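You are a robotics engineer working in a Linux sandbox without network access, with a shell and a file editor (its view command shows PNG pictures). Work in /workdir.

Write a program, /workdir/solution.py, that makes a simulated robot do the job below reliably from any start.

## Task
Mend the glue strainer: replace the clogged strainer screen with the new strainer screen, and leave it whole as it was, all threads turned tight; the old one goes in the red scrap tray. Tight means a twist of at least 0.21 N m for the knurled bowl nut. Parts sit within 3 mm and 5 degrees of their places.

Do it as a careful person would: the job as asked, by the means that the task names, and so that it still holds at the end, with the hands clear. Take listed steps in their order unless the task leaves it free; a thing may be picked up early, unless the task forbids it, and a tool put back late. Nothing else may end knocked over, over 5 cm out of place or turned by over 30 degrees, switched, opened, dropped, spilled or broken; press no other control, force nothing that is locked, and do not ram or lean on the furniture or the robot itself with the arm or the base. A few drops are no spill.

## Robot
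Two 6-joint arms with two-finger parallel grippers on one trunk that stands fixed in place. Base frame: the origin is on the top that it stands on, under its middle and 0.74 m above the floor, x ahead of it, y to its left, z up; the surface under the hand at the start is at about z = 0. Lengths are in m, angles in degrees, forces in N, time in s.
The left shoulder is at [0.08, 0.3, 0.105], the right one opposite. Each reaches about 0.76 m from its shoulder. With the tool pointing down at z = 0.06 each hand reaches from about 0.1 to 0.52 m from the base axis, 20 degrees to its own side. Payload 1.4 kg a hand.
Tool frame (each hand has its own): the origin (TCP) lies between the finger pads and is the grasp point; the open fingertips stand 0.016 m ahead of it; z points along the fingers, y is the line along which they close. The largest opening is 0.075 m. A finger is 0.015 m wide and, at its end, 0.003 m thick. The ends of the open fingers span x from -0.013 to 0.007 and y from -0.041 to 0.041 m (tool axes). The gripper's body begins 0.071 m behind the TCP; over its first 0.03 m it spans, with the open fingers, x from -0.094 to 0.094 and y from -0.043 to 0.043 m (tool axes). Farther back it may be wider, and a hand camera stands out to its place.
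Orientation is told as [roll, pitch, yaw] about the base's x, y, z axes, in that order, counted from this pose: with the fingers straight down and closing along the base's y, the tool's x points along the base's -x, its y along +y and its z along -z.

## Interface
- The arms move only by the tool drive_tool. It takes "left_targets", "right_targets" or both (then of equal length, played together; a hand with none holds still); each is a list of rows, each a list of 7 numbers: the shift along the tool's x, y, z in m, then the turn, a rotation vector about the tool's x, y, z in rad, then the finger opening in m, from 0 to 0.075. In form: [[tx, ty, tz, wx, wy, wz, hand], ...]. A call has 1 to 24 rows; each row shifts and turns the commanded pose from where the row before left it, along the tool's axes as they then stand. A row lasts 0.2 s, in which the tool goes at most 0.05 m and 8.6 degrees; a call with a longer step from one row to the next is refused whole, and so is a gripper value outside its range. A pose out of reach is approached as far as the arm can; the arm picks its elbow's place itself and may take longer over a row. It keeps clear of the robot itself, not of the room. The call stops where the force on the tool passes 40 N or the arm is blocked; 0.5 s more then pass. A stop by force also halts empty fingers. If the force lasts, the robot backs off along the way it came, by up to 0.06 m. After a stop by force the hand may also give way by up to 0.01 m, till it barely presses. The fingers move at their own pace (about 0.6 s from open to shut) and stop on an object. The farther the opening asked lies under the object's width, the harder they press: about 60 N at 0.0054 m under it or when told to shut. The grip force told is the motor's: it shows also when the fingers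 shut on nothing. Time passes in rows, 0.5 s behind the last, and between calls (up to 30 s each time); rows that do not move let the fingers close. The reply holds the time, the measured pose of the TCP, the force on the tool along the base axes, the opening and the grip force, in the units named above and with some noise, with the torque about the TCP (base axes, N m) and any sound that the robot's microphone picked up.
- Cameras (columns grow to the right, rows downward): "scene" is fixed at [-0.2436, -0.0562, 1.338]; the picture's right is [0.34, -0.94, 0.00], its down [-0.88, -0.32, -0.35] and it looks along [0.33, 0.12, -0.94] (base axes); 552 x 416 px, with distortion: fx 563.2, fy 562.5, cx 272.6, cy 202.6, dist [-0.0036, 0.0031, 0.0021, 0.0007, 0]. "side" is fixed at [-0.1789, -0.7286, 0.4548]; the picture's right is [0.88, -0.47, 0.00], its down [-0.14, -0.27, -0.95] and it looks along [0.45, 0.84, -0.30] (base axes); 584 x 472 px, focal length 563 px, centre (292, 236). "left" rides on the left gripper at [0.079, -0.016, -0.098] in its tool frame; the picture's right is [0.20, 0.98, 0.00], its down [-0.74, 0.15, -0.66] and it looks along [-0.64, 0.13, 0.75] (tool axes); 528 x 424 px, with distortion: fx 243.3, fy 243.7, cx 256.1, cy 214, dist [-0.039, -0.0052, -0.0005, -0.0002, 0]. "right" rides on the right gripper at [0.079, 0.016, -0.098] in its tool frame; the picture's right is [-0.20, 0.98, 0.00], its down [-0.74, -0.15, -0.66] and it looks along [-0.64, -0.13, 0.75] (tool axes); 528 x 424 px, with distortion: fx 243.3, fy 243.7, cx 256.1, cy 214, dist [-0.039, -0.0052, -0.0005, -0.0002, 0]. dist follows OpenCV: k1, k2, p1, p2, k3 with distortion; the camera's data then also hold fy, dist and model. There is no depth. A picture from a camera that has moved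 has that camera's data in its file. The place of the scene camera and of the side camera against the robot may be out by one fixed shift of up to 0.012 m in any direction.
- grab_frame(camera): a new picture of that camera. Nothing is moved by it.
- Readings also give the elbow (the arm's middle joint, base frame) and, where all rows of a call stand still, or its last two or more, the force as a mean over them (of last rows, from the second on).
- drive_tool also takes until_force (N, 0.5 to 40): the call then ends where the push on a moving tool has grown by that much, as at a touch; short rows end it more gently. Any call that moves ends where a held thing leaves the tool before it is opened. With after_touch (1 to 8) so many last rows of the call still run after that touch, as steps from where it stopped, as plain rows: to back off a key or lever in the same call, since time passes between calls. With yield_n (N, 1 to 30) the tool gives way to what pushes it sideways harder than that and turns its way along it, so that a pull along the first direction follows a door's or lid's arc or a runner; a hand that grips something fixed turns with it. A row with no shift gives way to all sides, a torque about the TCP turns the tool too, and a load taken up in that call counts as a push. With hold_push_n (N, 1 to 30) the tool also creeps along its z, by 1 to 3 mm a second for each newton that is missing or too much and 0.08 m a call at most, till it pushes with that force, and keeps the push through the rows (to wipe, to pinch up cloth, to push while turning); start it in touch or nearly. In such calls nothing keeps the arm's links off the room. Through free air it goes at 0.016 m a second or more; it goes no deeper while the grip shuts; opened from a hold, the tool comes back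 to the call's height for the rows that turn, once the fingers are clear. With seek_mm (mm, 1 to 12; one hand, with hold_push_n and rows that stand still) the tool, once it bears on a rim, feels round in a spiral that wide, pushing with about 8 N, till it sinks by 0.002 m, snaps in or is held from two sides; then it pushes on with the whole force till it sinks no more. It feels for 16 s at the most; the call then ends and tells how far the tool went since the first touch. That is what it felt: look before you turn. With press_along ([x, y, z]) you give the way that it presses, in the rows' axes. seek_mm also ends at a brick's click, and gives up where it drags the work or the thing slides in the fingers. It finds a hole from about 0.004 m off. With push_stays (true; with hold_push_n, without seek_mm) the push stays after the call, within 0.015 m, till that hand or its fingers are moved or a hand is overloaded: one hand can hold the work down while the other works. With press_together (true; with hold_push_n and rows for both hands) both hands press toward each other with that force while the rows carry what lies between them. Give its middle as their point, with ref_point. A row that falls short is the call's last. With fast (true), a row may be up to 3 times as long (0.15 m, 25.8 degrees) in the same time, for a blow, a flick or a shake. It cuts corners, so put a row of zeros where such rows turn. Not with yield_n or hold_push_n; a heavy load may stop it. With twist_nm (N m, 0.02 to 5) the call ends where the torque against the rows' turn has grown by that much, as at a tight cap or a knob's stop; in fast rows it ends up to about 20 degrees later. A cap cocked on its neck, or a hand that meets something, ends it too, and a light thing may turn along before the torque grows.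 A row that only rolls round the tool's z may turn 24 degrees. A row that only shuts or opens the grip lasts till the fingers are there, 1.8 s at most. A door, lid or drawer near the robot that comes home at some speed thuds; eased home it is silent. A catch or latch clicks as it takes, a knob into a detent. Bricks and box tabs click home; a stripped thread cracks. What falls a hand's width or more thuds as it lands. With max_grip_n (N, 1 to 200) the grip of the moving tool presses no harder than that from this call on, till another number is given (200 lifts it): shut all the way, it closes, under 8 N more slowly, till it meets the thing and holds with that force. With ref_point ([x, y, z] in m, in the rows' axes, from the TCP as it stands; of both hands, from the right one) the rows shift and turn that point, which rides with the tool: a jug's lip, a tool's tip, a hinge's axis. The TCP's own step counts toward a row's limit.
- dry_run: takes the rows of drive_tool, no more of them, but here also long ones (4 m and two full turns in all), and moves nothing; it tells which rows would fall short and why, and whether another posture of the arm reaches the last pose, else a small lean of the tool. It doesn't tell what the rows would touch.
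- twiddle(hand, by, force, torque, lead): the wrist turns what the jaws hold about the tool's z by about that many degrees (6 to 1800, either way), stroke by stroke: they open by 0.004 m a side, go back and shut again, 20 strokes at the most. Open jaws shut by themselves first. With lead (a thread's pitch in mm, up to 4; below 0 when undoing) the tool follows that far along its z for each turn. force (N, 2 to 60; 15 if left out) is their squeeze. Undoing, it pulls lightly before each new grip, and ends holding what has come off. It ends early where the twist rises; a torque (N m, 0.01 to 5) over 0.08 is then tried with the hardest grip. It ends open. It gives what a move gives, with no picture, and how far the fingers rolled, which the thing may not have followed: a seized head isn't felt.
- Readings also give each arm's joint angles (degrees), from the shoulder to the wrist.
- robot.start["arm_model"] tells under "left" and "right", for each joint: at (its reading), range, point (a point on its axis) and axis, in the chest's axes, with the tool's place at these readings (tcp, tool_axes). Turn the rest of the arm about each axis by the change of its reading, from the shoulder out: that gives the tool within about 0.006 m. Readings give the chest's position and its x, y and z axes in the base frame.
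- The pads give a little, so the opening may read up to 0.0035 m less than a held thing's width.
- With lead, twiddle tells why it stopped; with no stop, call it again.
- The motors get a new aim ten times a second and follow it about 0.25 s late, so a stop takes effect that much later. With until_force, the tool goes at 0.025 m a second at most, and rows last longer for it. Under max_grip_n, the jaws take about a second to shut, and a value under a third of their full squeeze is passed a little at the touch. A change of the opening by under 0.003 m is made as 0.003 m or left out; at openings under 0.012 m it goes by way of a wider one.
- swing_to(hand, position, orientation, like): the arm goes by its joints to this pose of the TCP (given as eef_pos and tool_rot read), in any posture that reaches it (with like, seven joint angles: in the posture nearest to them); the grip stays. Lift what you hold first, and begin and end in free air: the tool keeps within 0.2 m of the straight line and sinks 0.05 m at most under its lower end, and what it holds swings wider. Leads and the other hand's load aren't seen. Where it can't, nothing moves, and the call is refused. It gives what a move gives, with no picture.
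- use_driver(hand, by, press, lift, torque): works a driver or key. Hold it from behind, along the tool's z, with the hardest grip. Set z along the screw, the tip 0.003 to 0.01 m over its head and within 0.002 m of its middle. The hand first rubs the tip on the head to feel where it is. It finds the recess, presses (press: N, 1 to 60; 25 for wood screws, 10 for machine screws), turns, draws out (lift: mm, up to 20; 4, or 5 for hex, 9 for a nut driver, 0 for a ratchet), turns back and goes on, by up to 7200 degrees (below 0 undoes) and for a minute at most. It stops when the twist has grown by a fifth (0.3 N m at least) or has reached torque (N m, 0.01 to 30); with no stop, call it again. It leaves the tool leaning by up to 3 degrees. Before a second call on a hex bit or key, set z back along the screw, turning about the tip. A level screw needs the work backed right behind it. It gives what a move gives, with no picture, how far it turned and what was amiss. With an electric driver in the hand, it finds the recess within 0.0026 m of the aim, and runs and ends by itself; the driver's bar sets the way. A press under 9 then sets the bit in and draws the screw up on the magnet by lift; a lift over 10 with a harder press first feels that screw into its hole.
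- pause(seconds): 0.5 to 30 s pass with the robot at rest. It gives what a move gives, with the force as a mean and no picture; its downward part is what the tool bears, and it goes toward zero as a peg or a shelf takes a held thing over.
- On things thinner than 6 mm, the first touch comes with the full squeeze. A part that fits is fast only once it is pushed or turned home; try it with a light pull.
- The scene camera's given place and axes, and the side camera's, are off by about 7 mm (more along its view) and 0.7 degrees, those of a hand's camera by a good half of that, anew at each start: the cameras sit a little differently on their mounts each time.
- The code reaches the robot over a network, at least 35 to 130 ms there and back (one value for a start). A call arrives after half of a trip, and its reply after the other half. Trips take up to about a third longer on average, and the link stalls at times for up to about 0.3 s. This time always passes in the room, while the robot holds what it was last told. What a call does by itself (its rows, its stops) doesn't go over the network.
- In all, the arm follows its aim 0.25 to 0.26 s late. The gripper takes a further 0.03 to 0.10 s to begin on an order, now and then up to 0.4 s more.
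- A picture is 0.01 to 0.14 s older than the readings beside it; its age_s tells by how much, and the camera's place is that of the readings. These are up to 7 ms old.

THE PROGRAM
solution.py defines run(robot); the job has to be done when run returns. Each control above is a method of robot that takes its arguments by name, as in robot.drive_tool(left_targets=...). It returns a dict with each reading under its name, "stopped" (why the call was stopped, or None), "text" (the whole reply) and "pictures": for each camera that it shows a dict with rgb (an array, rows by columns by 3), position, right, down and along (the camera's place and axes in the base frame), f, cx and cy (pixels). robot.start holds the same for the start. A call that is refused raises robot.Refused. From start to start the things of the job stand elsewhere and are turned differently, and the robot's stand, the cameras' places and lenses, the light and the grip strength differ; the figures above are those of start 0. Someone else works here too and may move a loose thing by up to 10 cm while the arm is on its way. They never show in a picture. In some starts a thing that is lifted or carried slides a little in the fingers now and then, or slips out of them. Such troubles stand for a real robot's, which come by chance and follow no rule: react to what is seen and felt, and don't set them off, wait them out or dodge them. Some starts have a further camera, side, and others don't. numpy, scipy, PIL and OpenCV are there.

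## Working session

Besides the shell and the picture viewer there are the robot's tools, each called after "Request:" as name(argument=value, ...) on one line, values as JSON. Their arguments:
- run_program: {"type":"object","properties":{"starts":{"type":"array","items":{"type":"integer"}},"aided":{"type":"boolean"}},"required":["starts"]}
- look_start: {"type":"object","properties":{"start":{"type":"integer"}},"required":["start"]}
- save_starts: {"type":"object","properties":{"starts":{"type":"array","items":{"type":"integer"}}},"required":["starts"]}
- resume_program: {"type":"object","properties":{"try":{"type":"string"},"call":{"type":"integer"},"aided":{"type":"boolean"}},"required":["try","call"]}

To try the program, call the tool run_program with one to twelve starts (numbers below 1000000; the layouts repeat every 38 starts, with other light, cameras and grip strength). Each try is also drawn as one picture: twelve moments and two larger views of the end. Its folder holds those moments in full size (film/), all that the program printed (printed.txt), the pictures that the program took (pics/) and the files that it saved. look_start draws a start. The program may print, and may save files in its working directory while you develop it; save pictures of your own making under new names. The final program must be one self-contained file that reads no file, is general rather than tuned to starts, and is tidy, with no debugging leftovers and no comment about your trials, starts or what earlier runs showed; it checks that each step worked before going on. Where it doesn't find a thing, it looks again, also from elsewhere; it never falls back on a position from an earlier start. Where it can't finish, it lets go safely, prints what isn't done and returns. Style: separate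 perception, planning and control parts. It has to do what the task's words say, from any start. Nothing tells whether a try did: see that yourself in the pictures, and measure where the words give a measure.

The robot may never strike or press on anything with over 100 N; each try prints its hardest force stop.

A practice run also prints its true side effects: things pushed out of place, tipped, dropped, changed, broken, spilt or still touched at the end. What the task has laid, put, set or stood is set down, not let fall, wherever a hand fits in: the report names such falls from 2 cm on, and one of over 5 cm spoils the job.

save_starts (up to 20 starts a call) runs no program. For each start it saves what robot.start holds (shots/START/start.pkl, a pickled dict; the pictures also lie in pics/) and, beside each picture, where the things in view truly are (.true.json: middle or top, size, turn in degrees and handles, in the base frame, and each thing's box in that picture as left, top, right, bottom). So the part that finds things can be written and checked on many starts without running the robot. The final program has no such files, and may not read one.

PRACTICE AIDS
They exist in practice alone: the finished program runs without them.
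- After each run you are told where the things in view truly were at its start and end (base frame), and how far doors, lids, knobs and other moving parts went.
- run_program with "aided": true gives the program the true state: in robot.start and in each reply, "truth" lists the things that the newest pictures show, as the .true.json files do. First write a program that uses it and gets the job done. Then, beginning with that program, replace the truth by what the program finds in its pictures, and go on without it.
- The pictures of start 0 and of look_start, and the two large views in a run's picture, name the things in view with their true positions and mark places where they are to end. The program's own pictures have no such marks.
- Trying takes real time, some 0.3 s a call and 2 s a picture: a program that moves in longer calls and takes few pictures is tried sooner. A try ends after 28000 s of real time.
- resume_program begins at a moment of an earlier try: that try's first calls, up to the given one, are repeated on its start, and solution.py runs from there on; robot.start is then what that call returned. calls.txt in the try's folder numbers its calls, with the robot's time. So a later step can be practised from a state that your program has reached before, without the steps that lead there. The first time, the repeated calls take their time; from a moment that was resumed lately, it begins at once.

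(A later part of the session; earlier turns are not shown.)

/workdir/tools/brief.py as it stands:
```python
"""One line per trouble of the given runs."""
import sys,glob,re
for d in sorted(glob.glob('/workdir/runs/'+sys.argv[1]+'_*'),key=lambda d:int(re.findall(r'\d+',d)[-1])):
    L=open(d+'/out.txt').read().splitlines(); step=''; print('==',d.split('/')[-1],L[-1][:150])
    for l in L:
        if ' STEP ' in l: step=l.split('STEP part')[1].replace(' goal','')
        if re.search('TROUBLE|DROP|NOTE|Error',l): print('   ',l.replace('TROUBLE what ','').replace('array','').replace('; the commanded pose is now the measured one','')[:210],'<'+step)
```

```bash
cd /workdir; python tools/brief.py 014 | cut -c1-200; for s in 1 9 11 13; do tail -3 runs/014_start$s/out.txt | head -2| cut -c1-150; done; for s in 2 3 6 12 14; do grep -c " entry " runs/014_start$s/out.txt; done
```

```text
== 014_start0 Stopped: there is no room to take the new screen. Not done: new screen onto the stud; retainer onto the stud; bowl onto the stud; collar onto the stud
    178 325.3  17 there is no room to take the new screen < new screen onto the stud
    180 326.9  18 there is no room to take the new screen < new screen onto the stud
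    182 328.7  19 there is no room to take the new screen < new screen onto the stud
    184 330.5  20 there is no room to take the new screen < new screen onto the stud
    186 332.2  21 there is no room to take the new screen < new screen onto the stud
== 014_start1 Stopped: there is no place to look from. Not done: nut aside; collar aside; bowl aside; retainer aside; clogged screen into the tray; new screen onto 
== 014_start2 Done: the strainer has its new screen and is tight; the old screen is in the tray.
== 014_start3 Done: the strainer has its new screen and is tight; the old screen is in the tray.
== 014_start6 Done: the strainer has its new screen and is tight; the old screen is in the tray.
== 014_start7 Stopped: a pose is out of reach. Not done: clogged screen into the tray; new screen onto the stud; retainer onto the stud; bowl onto the stud; collar 
    178 329.8  16 the tray is out of reach with this grip < clogged screen into the tray
    195 353.5  19 a pose is out of reach < clogged screen into the tray
== 014_start9 Stopped: there is no place to look from. Not done: nut aside; collar aside; bowl aside; retainer aside; clogged screen into the tray; new screen onto 
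== 014_start10 
== 014_start11 Stopped: there is no place to look from. Not done: nut aside; collar aside; bowl aside; retainer aside; clogged screen into the tray; new screen onto 
== 014_start12 Done: the strainer has its new screen and is tight; the old screen is in the tray.
== 014_start13 Stopped: there is no place to look from. Not done: nut aside; collar aside; bowl aside; retainer aside; clogged screen into the tray; new screen onto 
== 014_start14 Done: the strainer has its new screen and is tight; the old screen is in the tray.
  1   7.6   4 travel left 3 [ 75.  -33.8 106.1  84.2  96.8  15.3]
 11  15.3   5 strainer sight 0.83 match 0.83 tip [ 3.   5.4 -1.2]
  1   6.9   4 travel left 3 [ 77.5 -33.  106.   83.6  96.8  15.2]
 11  16.2   4 strainer sight 0.89 match 0.86 tip [ 3.7 -2.4  4.8]
  1   7.1   4 travel left 3 [ 75.1 -33.8 106.1  84.3  96.8  15.3]
 11  14.7   5 strainer sight 0.89 match 0.85 tip [20.  22.  -4.9]
  1   7.0   4 travel left 2 [ 75.2 -33.7 106.1  84.2  96.8  15.2]
 11  15.0   4 strainer sight 0.85 match 0.87 tip [ 9.1 16.6 -4.5]
5
5
5
5
5
```

```bash
cd /workdir && wc -l src/*.py && cat src/00_head.py src/10_geometry.py
```

```text
   28 src/00_head.py
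  297 src/10_geometry.py
  267 src/20_vision.py
  175 src/21_things.py
  133 src/22_model.py
  146 src/23_finding.py
  203 src/30_planning.py
  157 src/40_control.py
  510 src/50_task.py
 1916 total
"""Replace the clogged screen of the glue strainer and close the strainer again.

The file has five parts: geometry (poses, arms, the things of the job), perception
(finding those things in pictures), planning (grips and free paths), control (moving
one arm) and the task, which uses the others step by step.
Lengths are in m and angles in rad. A pose is a 4 x 4 matrix in the base frame.
"""
import copy
from dataclasses import dataclass
from functools import partial

import cv2
import numpy as np
from scipy import ndimage
from scipy.optimize import least_squares
from scipy.sparse.csgraph import dijkstra
from scipy.spatial.transform import Rotation

MM = 0.001
DEG = np.pi / 180
UP = np.array([0.0, 0.0, 1.0])
SIDES = ("left", "right")


class Trouble(Exception):
    """A step did not work out."""


# ======================================================================================
# Geometry
# ======================================================================================

FINGERS_DOWN = np.diag([-1.0, 1.0, -1.0])


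def unit(v):
    return v / np.maximum(np.linalg.norm(v, axis=-1, keepdims=True), 1e-12)


def wrap(angle):
    return (angle + np.pi) % (2 * np.pi) - np.pi


def turn(vector):
    """Rotation matrices of rotation vectors."""
    vector = np.array(vector, float)
    matrices = Rotation.from_rotvec(vector.reshape(-1, 3)).as_matrix()
    return matrices.reshape(vector.shape + (3,))


def turn_vector(matrix):
    """Rotation vectors of rotation matrices."""
    vectors = Rotation.from_matrix(matrix.reshape(-1, 3, 3)).as_rotvec()
    return vectors.reshape(matrix.shape[:-1])


def pose(place=(0, 0, 0), axes=np.eye(3)):
    place, axes = np.asarray(place, float), np.asarray(axes, float)
    result = np.zeros(np.broadcast_shapes(place.shape[:-1], axes.shape[:-2]) + (4, 4))
    result[..., :3, :3], result[..., :3, 3], result[..., 3, 3] = axes, place, 1
    return result


def level_pose(x, y, yaw=0.0, z=0.0):
    """Poses of things that stand upright."""
    x, y, yaw, z = np.broadcast_arrays(x, y, yaw, z)
    return pose(np.stack([x, y, z], -1), turn(yaw[..., None] * UP))


def place_of(frame):
    return frame[..., :3, 3]


def yaw_of(frame):
    return np.arctan2(frame[..., 1, 0], frame[..., 0, 0])


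def inverse(frame):
    back = np.swapaxes(frame[..., :3, :3], -1, -2)
    return pose(-(back @ frame[..., :3, 3:])[..., 0], back)


def carry(frame, points):
    """Points (..., n, 3) given in a frame, expressed in that frame's parent."""
    return points @ np.swapaxes(frame[..., :3, :3], -1, -2) + frame[..., None, :3, 3]


def nudge(frame, step):
    """A pose shifted by step[:3] and turned about its origin by step[3:], in parent axes."""
    step = np.asarray(step, float)
    return pose(place_of(frame) + step[..., :3], turn(step[..., 3:]) @ frame[..., :3, :3])


def step_between(start, end):
    """The nudge that takes start to end."""
    change = end[..., :3, :3] @ np.swapaxes(start[..., :3, :3], -1, -2)
    return np.concatenate([place_of(end) - place_of(start), turn_vector(change)], -1)


def raised(frame, height):
    return pose(place_of(frame) + np.multiply.outer(height, UP), frame[..., :3, :3])


def squared_up(axes):
    """The rotation matrix nearest to three rounded axes, given as rows."""
    u, _, vt = np.linalg.svd(np.transpose(axes))
    return u @ vt


@dataclass
class Solid:
    """A box, or a cylinder along its z, grown all round by `pad`."""
    frame: np.ndarray
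    half: tuple
    round: bool = False
    pad: float = 0.0

    def moved(self, frame):
        return Solid(frame @ self.frame, self.half, self.round, self.pad)

    def distance(self, points):
        local = np.abs((points - place_of(self.frame)) @ self.frame[:3, :3])
        if self.round:
            local = np.stack([np.hypot(local[..., 0], local[..., 1]), local[..., 2]], -1)
        beyond = local - (self.half[1:] if self.round else self.half)
        outside = np.sqrt((np.maximum(beyond, 0) ** 2).sum(-1))
        return outside + np.minimum(beyond.max(-1), 0) - self.pad

    def corners(self):
        """Points whose convex hull is about the solid."""
        x, y, z = np.add(self.half, self.pad)
        if self.round:
            rim = [(x * np.cos(a), x * np.sin(a)) for a in np.arange(24) * np.pi / 12]
        else:
            rim = [(x, y), (-x, y), (-x, -y), (x, -y)]
        return carry(self.frame, np.array([(*xy, h) for xy in rim for h in (-z, z)]))


def box(half_x, half_y, bottom, top, x=0.0, y=0.0):
    return Solid(pose((x, y, (bottom + top) / 2)), (half_x, half_y, (top - bottom) / 2))


def drum(radius, bottom, top, x=0.0, y=0.0):
    return Solid(pose((x, y, (bottom + top) / 2)), (radius, radius, (top - bottom) / 2), True)


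def capsule(start, end, radius):
    span = np.subtract(end, start)
    axes = Rotation.align_vectors([unit(span)], [UP])[0].as_matrix()
    return Solid(pose(np.add(start, end) / 2, axes), (0, 0, np.linalg.norm(span) / 2), True, radius)


class Chain:
    """The six joints of an arm as its motors know them."""
    JOINTS = [0, 1, 3, 4, 5, 6]

    def __init__(self, start, side):
        model, chest = start["arm_model"][side], np.array(start["chest position"])
        self.zero = np.array(model["at"])[self.JOINTS] * DEG
        self.low, self.high = np.array(model["range"])[self.JOINTS].T * DEG
        self.points = np.array(model["point"])[self.JOINTS] + chest
        self.axes = unit(np.array(model["axis"])[self.JOINTS])
        self.cross = np.cross(np.eye(3), self.axes[:, None])
        self.tool = pose(model["tcp"] + chest, squared_up(model["tool_axes"]))
        self.base = self.points[0, :2]

    def moved(self, frame):
        other = copy.copy(self)
        other.points, other.axes = carry(frame, self.points), self.axes @ frame[:3, :3].T
        other.cross = np.cross(np.eye(3), other.axes[:, None])
        other.tool, other.base = frame @ self.tool, other.points[0, :2]
        return other

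    def links(self, q):
        """How each link has moved from the model's posture: (..., 6, 4, 4)."""
        angle = (q - self.zero)[..., None, None]
        axes = np.eye(3) + np.sin(angle) * self.cross + (1 - np.cos(angle)) * (self.cross @ self.cross)
        moves = pose(self.points - (axes @ self.points[..., None])[..., 0], axes)
        for i in range(1, 6):
            moves[..., i, :, :] = moves[..., i - 1, :, :] @ moves[..., i, :, :]
        return moves

    def forward(self, q):
        return self.links(q)[..., 5, :, :] @ self.tool

    def skeleton(self, q):
        """The tool's pose and a point and the direction of each joint's axis."""
        moves = self.links(q)
        points = carry(moves, self.points[:, None])[..., 0, :]
        axes = (moves[..., :3, :3] @ self.axes[..., None])[..., 0]
        return moves[..., 5, :, :] @ self.tool, points, axes

    def bearing(self, place):
        """The direction in which a place lies from this arm's foot."""
        return np.arctan2(place[..., 1] - self.base[1], place[..., 0] - self.base[0])

    def solve(self, goal, seed=None):
        """Joint angles for tool poses, with the elbow up; NaN where there are none."""
        q = np.zeros(goal.shape[:-2] + (6,))
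        if seed is None:
            q[...] = np.array([0, 10, 100, 60, 90, 0]) * DEG
            q[..., 0] = self.bearing(place_of(goal)) * self.axes[0, 2]
        else:
            q[...] = seed
        for _ in range(20):
            tool, points, axes = self.skeleton(q)
            miss = step_between(tool, goal) * [1, 1, 1, 0.2, 0.2, 0.2]
            if np.abs(miss).max() < 1e-6:
                break
            rates = np.concatenate([np.cross(axes, place_of(tool)[..., None, :] - points), 0.2 * axes], -1)
            normal = rates @ np.swapaxes(rates, -1, -2) + 1e-5 * np.eye(6)
            change = np.linalg.solve(normal, rates @ miss[..., None])[..., 0]
            q += change / np.maximum(1, np.abs(change).max(-1, keepdims=True) / 0.5)
        q[np.abs(miss).max(-1) > 1e-4] = np.nan
        return q

    def levers(self, q):
        """The lever with which the hand's weight turns each joint."""
        tool, points, axes = self.skeleton(q)
        middle = carry(tool, np.array([[-0.044, 0, -0.12]]))
        return (axes * np.cross(middle - points, -UP)).sum(-1)


@dataclass(eq=False)
class Thing:
    """Something that stands on the top. Its frame lies in its underside."""
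    name: str
    body: list          # solids in that frame


@dataclass(eq=False)
class Part(Thing):
    """A round part of the strainer."""
    radius: float
    height: float
    hole: float         # radius of the hole in its top
    hub: float          # height of a narrower lower end
    seat: float         # height of its underside in the whole strainer
    entry: float        # height of its underside from which on it has to be well centred
    reach: float        # height above its underside down to which the fingertips go
    tint: str           # how it stands out, see TINTS
    squeeze: float      # grip force, N
    pitch: float        # the hand's lean that suits it best


def strainer_parts():
    """The parts on the stud from the bottom up, and the new screen."""
    def part(name, sizes, tint, squeeze, pitch):
        sizes = np.array(sizes) * MM
        return Part(name, [drum(sizes[0], 0, sizes[1])], *sizes, tint, squeeze, pitch * DEG)

    stack = [part("clogged screen", (17.4, 62, 13.4, 0, 42, 50, 34), "brass", 25, 20),
             part("retainer", (18.4, 11, 4.8, 0, 104, 144, 1.5), "blue", 35, 10),
             part("bowl", (27.6, 82, 4.8, 0, 42, 66, 50), "glassy", 25, 25),
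             part("collar", (12.35, 9, 4.8, 0, 124, 144, 1.5), "red", 35, 10),
             part("nut", (15.9, 18, 4.1, 5, 133, 144, 3), "brass", 60, 10)]
    return stack, part("new screen", (17.4, 62, 13.4, 0, 42, 50, 34), "any", 25, 20)


BOWL_WALL, BOWL_TOP = 2.5 * MM, 6 * MM
STUD_RADIUS, STUD_TOP = 4 * MM, 143.4 * MM
THREAD_PITCH, THREAD_TURNS = 1.25 * MM, 6
STUD = drum(STUD_RADIUS, 0.042, STUD_TOP)
STRAINER = Thing("strainer", [box(0.045, 0.060, 0, 0.009), box(0.034, 0.036, 0, 0.042),
                              box(0.010, 0.073, 0.014, 0.034), drum(0.0315, 0.042, 0.049), STUD])

TRAY_HALF, TRAY_FLOOR, TRAY_HEIGHT = (0.065, 0.055), 0.004, 0.030
TRAY = Thing("scrap tray", [box(*TRAY_HALF, 0, TRAY_HEIGHT)])

# The leaflet's frame lies in the middle of its front edge, x pointing to its back.
LEAFLET_HALF_WIDTH, LEAFLET_LENGTH = 0.21, 0.306
LEAFLET_BOARD = pose(axes=turn([0, 30 * DEG, 0]))
LEAFLET = Thing("leaflet", [box(0.004, LEAFLET_HALF_WIDTH, 0, LEAFLET_LENGTH, x=0.004).moved(LEAFLET_BOARD),
                            box(0.097, LEAFLET_HALF_WIDTH, 0, 0.006, x=0.097),
                            box(0.020, 0.175, 0, 0.19, x=0.13)])

MAST = [drum(0.051, 0, 0.05), drum(0.046, 0, 0.075), drum(0.036, 0, 0.11, x=-0.004),
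        capsule((-0.015, 0, 0.11), (-0.165, 0, 0.55), 0.022)]

FINGER_TIP = 16 * MM
FULL_OPENING = 0.075


def hand_spheres(side, opening):
    """Rows of (x, y, z, radius) in the tool frame that cover the gripper and its camera."""
    spheres = []
    for z, back, radius in [(14, -5, 2), (8, -8, 2.5), (0, -15, 3), (-10, -24, 4), (-22, -35, 6),
                            (-36, -50, 9), (-52, -80, 12)]:
        front = 8 - radius
        for x in np.linspace(back, front, int((front - back) / (2 * radius + 6)) + 2):
            spheres += [(x, s * (opening / MM / 2 + radius), z, radius) for s in (-1, 1)]
    spheres += [(x, y, -90, 21) for x in (-74, -44, -13) for y in (-26, 0, 26)]
    spheres += [(-44, 0, z, 35) for z in (-125, -160, -195)] + [(-80, 0, -122, 22)]
    spheres += [(x, 0, -133 + x / 5, 9) for x in (0, 16, 32, 48, 64)]
    spheres += [(84, -16 if side == "left" else 16, -109, 19)]
    return np.array(spheres) * MM


def part_spheres(part, in_hand):
    """Rows of (x, y, z, radius) in the tool frame that cover a held part."""
    size = min(part.height / 2, part.radius / 2)
    heights = np.linspace(size, part.height - size, int(part.height / size / 2))
    centres = [((part.radius - size) * np.cos(a), (part.radius - size) * np.sin(a), z)
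               for a in np.arange(8) * np.pi / 4 for z in heights]
    return np.c_[carry(in_hand, np.array(centres)), np.full(len(centres), size)]


def foot_plate(chain):
    return box(0.038, 0.102, 0, 0.008, *chain.base)


def arm_capsules(chain, q, whole=True):
    """An arm as an obstacle; without `whole`, just what its own hand can run into."""
    tool, points, _ = chain.skeleton(q)
    solids = [capsule([*chain.base, 0], points[0], 0.045), capsule(points[0], points[1], 0.045),
              capsule(points[1], points[2], 0.04)]
    if whole:
        hand = carry(tool, np.array([(-44, 0, -195), (-44, 0, -70), (-20, -45, -55), (-20, 45, -55),
                                     (0, -38, 5), (0, 38, 5), (0, 0, -130), (84, 0, -109)]) * MM)
        solids += [capsule(points[2], points[3], 0.07), capsule(points[3], points[4], 0.055),
                   capsule(hand[0], hand[1], 0.06), capsule(hand[2], hand[4], 0.03),
                   capsule(hand[3], hand[5], 0.03), capsule(hand[6], hand[7], 0.035)]
    return solids
```

```bash
cd /workdir && cat src/20_vision.py src/21_things.py
```

```text
# ======================================================================================
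# Perception
# ======================================================================================

# A tint is a direction in log(red, green, blue) in which a thing stands out.
TINTS = {"blue": (-1, 0, 1), "not blue": (1, 0, -1), "red": (1, -1, 0), "brass": (0.6, 0.6, -0.9),
         "dark": (-0.4, -0.4, -0.4), "light": (0.4, 0.4, 0.4), "glassy": (-7, 3.5, 3.5), "any": (0, 0, 0)}


def ramp(value, low, high):
    return np.clip((value - low) / (high - low), 0, 1)


def blocked(eye, points, solids, grow=0.0):
    """Whether a solid lies between the eye and each point."""
    hidden = np.zeros(points.shape[:-1], bool)
    for solid in solids:
        half = np.add(solid.half, solid.pad + grow)
        start = (eye - place_of(solid.frame)) @ solid.frame[:3, :3]
        span = (points - eye) @ solid.frame[:3, :3]
        span = np.where(np.abs(span) < 1e-9, 1e-9, span)
        ends = (-half - start) / span, (half - start) / span
        enter, leave = np.minimum(*ends).max(-1), np.maximum(*ends).min(-1)
        if solid.round:
            square = (span[..., :2] ** 2).sum(-1)
            middle = -(span[..., :2] @ start[:2]) / square
            width = middle ** 2 - (start[:2] @ start[:2] - half[0] ** 2) / square
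            width = np.sign(width) * np.sqrt(np.abs(width))
            enter, leave = np.maximum(enter, middle - width), np.minimum(leave, middle + width)
        hidden |= (enter < leave) & (enter > 0) & (enter < 1)
    return hidden


class View:
    """A picture, the camera that took it, and maps of its colours and edges."""

    def __init__(self, picture):
        self.given = pose(picture["position"], squared_up([picture[k] for k in ("right", "down", "along")]))
        self.frame = self.given
        self.focal = np.array([picture["f"], picture.get("fy", picture["f"])])
        self.centre = np.array([picture["cx"], picture["cy"]])
        self.dist = picture.get("dist", np.zeros(5))
        self.rgb = cv2.GaussianBlur(np.asarray(picture["rgb"], np.float32), (0, 0), 0.5)
        self.size = np.array(self.rgb.shape[1::-1])
        self.open = np.ones(self.rgb.shape[:2], np.uint8)      # 0 where the hand itself shows
        self.maps = {}
        self.height_doubt = 0.0     # how far the camera's height over the top may be off

    def eye(self):
        return place_of(self.frame)

    def pixels(self, points):
        """Where points show; far outside the picture if they lie behind or beside the camera."""
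        local = (points - self.eye()) @ self.frame[:3, :3]
        depth = np.maximum(local[..., 2], 1e-6)
        x, y = local[..., 0] / depth, local[..., 1] / depth
        k1, k2, p1, p2, k3 = self.dist
        r2 = np.minimum(x * x + y * y, 3.0)
        gain = 1 + r2 * (k1 + r2 * (k2 + r2 * k3))
        bent = [x * (gain + 2 * p1 * y) + p2 * r2, y * (gain + 2 * p2 * x) + p1 * r2]
        return np.clip(np.stack(bent, -1) * self.focal + self.centre, -1e4, 1e4)

    def at(self, image, pixels):
        """The values of a map at pixels; 0 outside it and on the hand."""
        column, row = np.moveaxis(np.rint(pixels).astype(int), -1, 0)
        inside = (column > 0) & (column < self.size[0] - 1) & (row > 0) & (row < self.size[1] - 1)
        column, row = column * inside, row * inside
        return image[row, column] * (inside & (self.open[row, column] > 0))

    def shows(self, points):
        return self.at(self.open, self.pixels(points)) > 0

    def leave_out(self, corners):
        hull = cv2.convexHull(np.rint(self.pixels(corners)).astype(np.int32))
        cv2.fillConvexPoly(self.open, hull, 0)
        cv2.polylines(self.open, [hull], True, 0, 4)

    def colours_at(self, pixels):
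        pixels = pixels.astype(np.float32)
        return cv2.remap(self.rgb, pixels[..., 0], pixels[..., 1], cv2.INTER_LINEAR,
                         borderMode=cv2.BORDER_REPLICATE)

    def map(self, name):
        """From 0 to 1, how much each pixel has a colour, the bare top counting as grey."""
        if name not in self.maps:
            logs = np.log(self.rgb + 8)
            top = self.pixels(np.mgrid[-0.04:0.3:0.01, -0.45:0.45:0.01, 0:1].reshape(3, -1).T)
            top = top[self.at(self.open, top) > 0]
            grey = np.log(self.colours_at(top[None])[0] + 8) if len(top) > 100 else logs.reshape(-1, 3)
            level = logs.mean(-1) - np.median(grey.mean(1))
            red, green, blue = np.moveaxis(logs - np.median(grey - grey.mean(1, keepdims=True), 0), -1, 0)
            self.maps.update(red=ramp(red - green, 0.4, 0.7), blue=ramp(blue - red, 0.2, 0.5),
                             brass=ramp(green - blue, 0.2, 0.5) * ramp(red - green, -0.05, 0.05),
                             coloured=ramp(np.ptp([red, green, blue], axis=0), 0.2, 0.45),
                             dark=ramp(-level, 0.3, 0.9),
                             glassy=cv2.GaussianBlur((green + blue) / 2 - red, (0, 0), 1.2))
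        return self.maps[name]

    def edges(self, blur):
        """Complex map: the strength of edges, from 0 to 1, at twice the angle of their normal."""
        if blur not in self.maps:
            logs = cv2.GaussianBlur(np.log(self.rgb + 20), (0, 0), 0.7)
            dx, dy = (cv2.Sobel(logs, -1, *order, scale=1 / 8) for order in ((1, 0), (0, 1)))
            xx, yy, xy = (cv2.GaussianBlur(m.mean(-1), (0, 0), blur) for m in (dx * dx, dy * dy, dx * dy))
            self.maps[blur] = (xx - yy + 2j * xy) / (xx + yy + 0.015 ** 2 / blur)
        return self.maps[blur]


@dataclass
class Outline:
    """Points on the edges of a thing, as seen from one or many eyes."""
    points: np.ndarray      # (..., n, 3)
    along: np.ndarray       # the edge's direction
    inward: np.ndarray      # toward the side that has the tint
    tint: np.ndarray
    weight: np.ndarray      # (..., n, 1); 0 where the edge is not to be seen

    @staticmethod
    def of(points, along, inward, tint, weight=1.0):
        *vectors, weight = np.broadcast_arrays(points, along, inward, np.array(TINTS[tint], float),
                                               np.asarray(weight, float)[..., None])
        return Outline(*vectors, weight[..., :1])

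    @staticmethod
    def join(pieces):
        lead = np.broadcast_shapes(*(piece.points.shape[:-2] for piece in pieces))
        return Outline(*(np.concatenate([np.broadcast_to(a, lead + a.shape[-2:]) for a in arrays], -2)
                         for arrays in zip(*(vars(piece).values() for piece in pieces))))

    def moved(self, frame):
        axes = np.swapaxes(frame[..., :3, :3], -1, -2)
        return Outline(carry(frame, self.points), self.along @ axes, self.inward @ axes, self.tint, self.weight)

    def part(self, chosen):
        return Outline(*(values[chosen] for values in vars(self).values()))

    def behind(self, solids, eye, grow=1.5 * MM):
        """The outline without what the solids hide."""
        seen = ~blocked(eye, self.points, solids, grow)
        return Outline(self.points, self.along, self.inward, self.tint, self.weight * seen[..., None])


def segment(start, end, inward, count, tint, weight=1.0):
    start, end = np.asarray(start, float)[..., None, :], np.asarray(end, float)[..., None, :]
    points = start + (end - start) * ((np.arange(count)[:, None] + 1) / (count + 1))
    return Outline.of(points, unit(end - start), np.asarray(inward, float)[..., None, :], tint,
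                      np.asarray(weight)[..., None])


def arc(radius, height, middle, half, count, tint, weight=1.0):
    """Part of a level circle about the z axis, reaching `half` to either side of the angle `middle`."""
    angles = np.asarray(middle)[..., None] + np.multiply.outer(half, (2 * np.arange(count) + 1) / count - 1)
    outward = np.stack([np.cos(angles), np.sin(angles), 0 * angles], -1)
    return Outline.of(radius * outward + height * UP, np.cross(UP, outward), -outward, tint,
                      np.asarray(weight)[..., None])


def facing(eye, radius):
    """The direction of the eye from the z axis, and half the angle of a cylinder that it sees."""
    away = np.maximum(np.hypot(eye[..., 0], eye[..., 1]), radius)
    return np.arctan2(eye[..., 1], eye[..., 0]), np.arccos(radius / away)


def flanks(eye, radius, bottom, top, count, tint):
    """The two lines that bound an upright cylinder."""
    middle, half = facing(eye, radius)
    lines = []
    for angle in (middle - half, middle + half):
        outward = np.stack([np.cos(angle), np.sin(angle), 0 * angle], -1)
        foot = radius * outward
        lines.append(segment(foot + bottom * UP, foot + top * UP, -outward, count, tint, half > 0.3))
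    return Outline.join(lines)


def drum_outline(eye, radius, bottom, top, count, tint):
    """The silhouette of an upright cylinder, from above."""
    middle, half = facing(eye, radius)
    return Outline.join([arc(radius, top, middle + np.pi, np.pi - half, count, tint),
                         arc(radius, bottom, middle, half, count * 2 // 3, tint, half > 0.3),
                         flanks(eye, radius, bottom, top, int(count * (top - bottom) / radius / 7) + 1, tint)])


def box_outline(eye, half_x, half_y, bottom, top, count, tint):
    """The silhouette of a level box from above, without its upright edges."""
    pieces = []
    for x, y in ((1, 0), (0, 1), (-1, 0), (0, -1)):
        outward = np.array([x, y, 0.0])
        middle, side = outward * [half_x, half_y, 0], np.array([-y * half_x, x * half_y, 0])
        middle = middle + np.where((eye - middle) @ outward > 0, bottom, top)[..., None] * UP
        pieces.append(segment(middle - side, middle + side, -outward, count, tint))
    return Outline.join(pieces)


def likeness(view, outline, blur):
    """From about 0 to 1, how well the picture's edges run along outlines (..., n)."""
    pixels = view.pixels(outline.points)
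    along = view.pixels(outline.points + 0.2 * MM * outline.along) - pixels
    along = along[..., 0] + 1j * along[..., 1]
    agreement = -(view.at(view.edges(blur), pixels) * np.conj(along) ** 2).real / (np.abs(along) ** 2 + 1e-12)
    weight = outline.weight[..., 0]
    return (agreement * weight).sum(-1) / np.maximum(weight.sum(-1), 1)


def trace(view, outline, reach):
    """Look across an outline, `reach` pixels either way, for the edges it stands for.

    Returns the pixels found, the normals there, their weights, and which points were in sight.
    """
    pixels = view.pixels(outline.points)
    along = unit(view.pixels(outline.points + 0.1 * MM * outline.along) - pixels)
    normals = np.stack([-along[:, 1], along[:, 0]], 1)
    inward = view.pixels(outline.points + 0.1 * MM * outline.inward) - pixels
    normals *= np.where((normals * inward).sum(1) < 0, -1, 1)[:, None]
    shifts = np.arange(-reach - 1.5, reach + 1.6, 0.25)
    across = pixels[:, None] + shifts[:, None] * normals[:, None]
    colours = np.mean([view.colours_at(across + shift * along[:, None]) for shift in (-1, 0, 1)], 0)
    strength = np.linalg.norm(colours[:, 9:-3] - colours[:, 3:-9], axis=-1)
    logs = np.log(colours + 8)
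    tinted = ((logs[:, 12:] - logs[:, :-12]) * outline.tint[:, None]).sum(-1)
    strength = np.where(outline.tint.any(1)[:, None], (strength + 8) * ramp(tinted, 0, 0.2), strength)
    shifts = shifts[6:-6]
    peaks = strength == ndimage.maximum_filter1d(strength, 5, axis=1)
    peaks[:, [0, -1]] = False
    merit = peaks * np.sqrt(strength) * np.exp(-(shifts / reach) ** 2)
    best = merit.argmax(1)
    in_sight = (view.at(view.open, pixels) > 0) & (outline.weight[:, 0] > 0)
    found = ramp((strength * peaks)[np.arange(len(best)), best], 4, 12) * in_sight
    return pixels + shifts[best, None] * normals, normals, found * outline.weight[:, 0], in_sight


@dataclass
class Fit:
    """A thing's pose as fitted to the edges in one picture."""
    frame: np.ndarray
    rates: np.ndarray       # |rates @ nudge - misses| is how badly a nudged pose fits the edges alone
    misses: np.ndarray
    in_sight: float         # share of the outline that could be seen
    matched: float          # share of that which lies on an edge


EDGE_NOISE = 0.7    # pixels


def fit_outline(view, outline_from, start, spread, reaches, hiders=()):
    """Move a thing from `start` till its outline lies on the picture's edges.

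    outline_from(eye) gives the outline in the thing's own frame; `spread` holds the
    standard deviations, or the covariance, of the nudge that may be needed.
    """
    stiffness = np.linalg.inv(np.diag(np.square(spread)) if np.ndim(spread) == 1 else spread)
    step, probes = np.zeros(6), np.vstack([np.zeros(6), 1e-6 * np.eye(6)])
    for reach in reaches:
        frame = nudge(start, step)
        outline = outline_from(carry(inverse(frame), view.eye()[None])[0])
        found, normals, weight, in_sight = trace(view, outline.moved(frame).behind(hiders, view.eye()), reach)
        for _ in range(4):
            frame = nudge(start, step)
            off = ((found - view.pixels(carry(nudge(frame, probes), outline.points))) * normals).sum(-1)
            trust = np.sqrt(weight / (1 + (off[0] / max(reach / 4, 0.5)) ** 2)) / max(reach / 4, EDGE_NOISE)
            rates, misses = (off[0] - off[1:]).T / 1e-6 * trust[:, None], off[0] * trust
            step += np.linalg.solve(rates.T @ rates + stiffness, rates.T @ misses - stiffness @ step)
    basis, rates = np.linalg.qr(rates)
    on_edge = (weight > 0.3 * outline.weight[:, 0]) & (np.abs(off[0]) < 1)
    return Fit(frame, rates, basis.T @ misses, in_sight.sum() / max((outline.weight > 0).sum(), 1),
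               on_edge.sum() / max(in_sight.sum(), 1))


# ---- what the things look like

@dataclass
class Looks:
    """How to know a thing in a picture."""
    outline: object         # gives the Outline for an eye in the thing's frame
    colour: object          # tells for a view and poses how well the colours agree, up to about 1
    middle: np.ndarray      # a point that has to be in sight


def eyes_in(frames, view):
    return carry(inverse(frames), view.eye()[None])[..., 0, :]


def spots(*rows):
    """A colour test from rows of (colour, points that have it, weight)."""
    return lambda view, frames: sum(weight * view.at(view.map(colour), view.pixels(carry(frames, points))).mean(-1)
                                    for colour, points, weight in rows)


def ring(radius, height, count=8):
    return arc(radius, height, 0.0, np.pi, count, "any").points


def frame_of_points(half_x, half_y, height):
    """Points round a level rectangle."""
    return box_outline(UP, half_x, half_y, height, height, 5, "any").points


def part_outline(part, eye, count=36):
    """A part's silhouette and the near rim of its top; its hole, or what shows through the bowl's wall."""
    middle, half = facing(eye, part.radius)
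    pieces = [drum_outline(eye, part.radius, part.hub, part.height, count, part.tint),
              arc(part.radius, part.height, middle, half, count // 2, "any", 0.5 * (half > 0.3))]
    if part.tint == "glassy":
        pieces += [arc(part.radius - BOWL_WALL, 0, middle, np.pi, count, "any", 0.5),
                   arc(part.radius, part.height - BOWL_TOP, middle, half, count // 2, "any", 0.5 * (half > 0.3))]
    else:
        pieces.append(arc(part.hole, part.height, middle, np.pi, int(count * part.hole / part.radius) + 2,
                          "any" if part.tint in ("red", "blue") else "dark"))
    return Outline.join(pieces)


def glassy_rim(part, view, frames):
    """How much of a silhouette is faintly blue-green on its inner side."""
    rim = drum_outline(eyes_in(frames, view), part.radius, 0, part.height, 12, "any").moved(frames)
    inner, outer = (view.pixels(rim.points + shift * rim.inward) for shift in (5 * MM, -5 * MM))
    seen = view.at(view.open, inner) * view.at(view.open, outer)
    step = np.clip((view.at(view.map("glassy"), inner) - view.at(view.map("glassy"), outer)) / 0.025, -1, 1)
    return ((step - 2 * view.at(view.map("coloured"), inner)) * seen).sum(-1) / np.maximum(seen.sum(-1), 16)


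def part_looks(part):
    rim, hole = ring((part.radius + part.hole) / 2, part.height), ring(part.hole / 2, part.height)
    if part.tint == "any":
        colour = spots(("dark", hole, 0.7), ("dark", rim, -0.7), ("coloured", np.vstack([rim, hole]), -1))
    elif part.tint == "glassy":
        colour = partial(glassy_rim, part)
    else:
        colour = spots((part.tint, rim, 1), (part.tint, ring(part.radius * 1.8, part.height), -0.7))
    return Looks(partial(part_outline, part), colour, part.height * UP)


def foot_outline(eye):
    """The strainer's blue plate, the block on it and the two brass fittings."""
    pieces = [box_outline(eye, 44 * MM, 58.3 * MM, 0, 8.4 * MM, 24, "blue"),
              box_outline(eye, 33.6 * MM, 35.9 * MM, 8.4 * MM, 39.9 * MM, 12, "not blue")]
    radius, end = 6.2 * MM, 69.2 * MM
    for side in (-1, 1):
        frame = pose(24.2 * MM * UP, turn([-side * np.pi / 2, 0, 0]))
        local = carry(inverse(frame), eye[..., None, :])[..., 0, :]
        rim = facing(local, radius)[0] + np.pi * (local[..., 2] > end)
        pieces += [flanks(local, radius, 48 * MM, end, 6, "brass").moved(frame),
                   arc(radius, end, rim, 1.0, 4, "brass").moved(frame)]
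    return pieces


def strainer_outline(eye, stack):
    """The strainer with the given parts on its stud."""
    plate, block, *fittings = foot_outline(eye)
    _, body, pipes, *above = STRAINER.body
    above += [part.body[0].moved(pose(part.seat * UP)) for part in stack]
    pieces = [plate.behind([body, pipes] + above, eye), block.behind([pipes] + above, eye)]
    pieces += [piece.behind([body] + above, eye) for piece in fittings]
    for x, y in ((1, 1), (1, -1), (-1, 1), (-1, -1)):
        at = np.array([x * 34.9, y * 49.9, 0]) * MM
        bolt = drum_outline(eye - at, 4.3 * MM, 8.4 * MM, 10 * MM, 6, "not blue").moved(pose(at))
        pieces.append(bolt.behind([body, pipes] + above, eye))
    names, far = [part.name for part in stack], facing(eye, STUD_RADIUS)[0] + np.pi
    if "nut" in names:
        nut = stack[-1]
        pieces.append(part_outline(nut, eye - nut.seat * UP).moved(pose(nut.seat * UP)))
    else:
        foot = max([0.056] + [part.seat + part.height + 0.003 for part in stack])
        if foot < 0.120:
            pieces.append(flanks(eye, 3.6 * MM, foot, 0.124, int((0.124 - foot) / 0.004), "any"))
        pieces += [flanks(eye, 3.85 * MM, max(foot, 0.130), 0.143, 6, "any"),
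                   arc(2.6 * MM, STUD_TOP, far, 1.0, 6, "any")]
    if "bowl" not in names:
        pieces.append(arc(28.5 * MM, 47.4 * MM, far, 1.3, 16, "dark", 0.5).behind(above[1:], eye))
    return Outline.join(pieces)


def strainer_looks():
    """The whole strainer from afar."""
    def outline(eye):
        return Outline.join(foot_outline(eye)[:1] + [drum_outline(eye, 16 * MM, 0.138, 0.151, 18, "brass")])

    fittings = np.array([(0, y, 0.028) for y in (-0.064, -0.052, 0.052, 0.064)])
    return Looks(outline, spots(("blue", frame_of_points(0.040, 0.053, 0.008), 1.5),
                                ("blue", frame_of_points(0.056, 0.070, 0), -1), ("brass", fittings, 0.5),
                                ("brass", ring(0.010, 0.151), 0.5), ("coloured", ring(0.022, 0.060), -0.3)),
                 0.04 * UP)


def tray_looks():
    half_x, half_y = TRAY_HALF
    inside = np.vstack([frame_of_points(half_x - 0.005, half_y - 0.005, TRAY_HEIGHT),
                        frame_of_points(half_x / 2, half_y / 2, TRAY_HEIGHT / 2)])
    return Looks(lambda eye: box_outline(eye, half_x, half_y, 0, TRAY_HEIGHT, 12, "red"),
                 spots(("red", inside, 1), ("red", frame_of_points(half_x + 0.018, half_y + 0.018, 0.015), -1)),
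                 TRAY_HEIGHT * UP)


def leaflet_looks():
    """The board's edges and the coloured drawings on it."""
    def on_board(*places):
        spread = [(0, y + dy, z + dz) for y, z in places for dy, dz in ((-8, 0), (8, 0), (0, -5), (0, 5))]
        return carry(LEAFLET_BOARD, np.array(spread) * MM)

    corners = np.array([(0, y * LEAFLET_HALF_WIDTH, z * LEAFLET_LENGTH) for y, z in ((1, 0), (-1, 0), (-1, 1), (1, 1))])
    edges = Outline.join([segment(a, b, unit(corners.mean(0) - (a + b) / 2), 20, "light")
                          for a, b in zip(corners, np.roll(corners, 1, 0))]).moved(LEAFLET_BOARD)
    blue = on_board((-53, 214), (-88, 263), (-128, 90), (-189, 90), (-128, 49), (-189, 49), (-60, 28), (140, 158))
    blank = on_board(*[(y, z) for y in (190, 85, -10, -115) for z in (60, 225)], (-100, 290), (-170, 290))
    colour = spots(("blue", blue, 1), ("red", on_board((150, 78), (116, 127)), 0.5),
                   ("brass", on_board((49, 78), (13, 128)), 0.5), ("coloured", blank, -0.3))
    return Looks(lambda eye: edges, colour, LEAFLET_BOARD[:3, 2] * LEAFLET_LENGTH / 3)


def looks_of(thing):
    if isinstance(thing, Part):
        return part_looks(thing)
    return {STRAINER: strainer_looks, TRAY: tray_looks, LEAFLET: leaflet_looks}[thing]()


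def robot_feet_outline(eye, chains):
    """The plates on which the arms stand, and the foot of the mast."""
    plates = [box_outline(eye - [*chain.base, 0], 0.035, 0.100, 0, 0.002, 24, "dark").moved(pose((*chain.base, 0)))
              for chain in chains]
    return Outline.join(plates + [drum_outline(eye, 0.05, 0, 0.045, 30, "any")])


# The outlines of the right hand's fingers as its camera sees them, each from the outer edge of
# its root over the tip to the inner edge, in mm from the finger's face. The left hand mirrors them.
FINGER_EDGES = {-1: [(5.0, -23.8, -63.7), (7.7, -20.9, -49.9), (7.5, -6.1, -14.0), (7.3, -1.7, 13.0),
                     (4.8, -0.5, 15.8), (-6.3, 0.0, 14.5), (-53.8, -2.9, -36.3)],
                1: [(6.0, 24.4, -61.7), (6.2, 24.4, -53.8), (6.9, 6.5, -12.7), (7.5, 1.5, 12.9),
                    (4.7, -0.1, 16.1), (-8.3, -0.7, 12.7), (-61.3, 2.8, -46.5)]}


def finger_corners(side, opening):
    mirror = [1, -1 if side == "left" else 1, 1]
    return [(np.array(edge) * MM + [0, sign * opening / 2, 0]) * mirror for sign, edge in FINGER_EDGES.items()]


def fingers_outline(side, opening):
    pieces = []
    for corners in finger_corners(side, opening):
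        middle = corners[[1, 2, 5, 6]].mean(0)
        pieces += [segment(a, b, unit(middle - (a + b) / 2), count, "dark")
                   for a, b, count in zip(corners, corners[1:], (3, 12, 8, 2, 3, 14))]
    return Outline.join(pieces)
```

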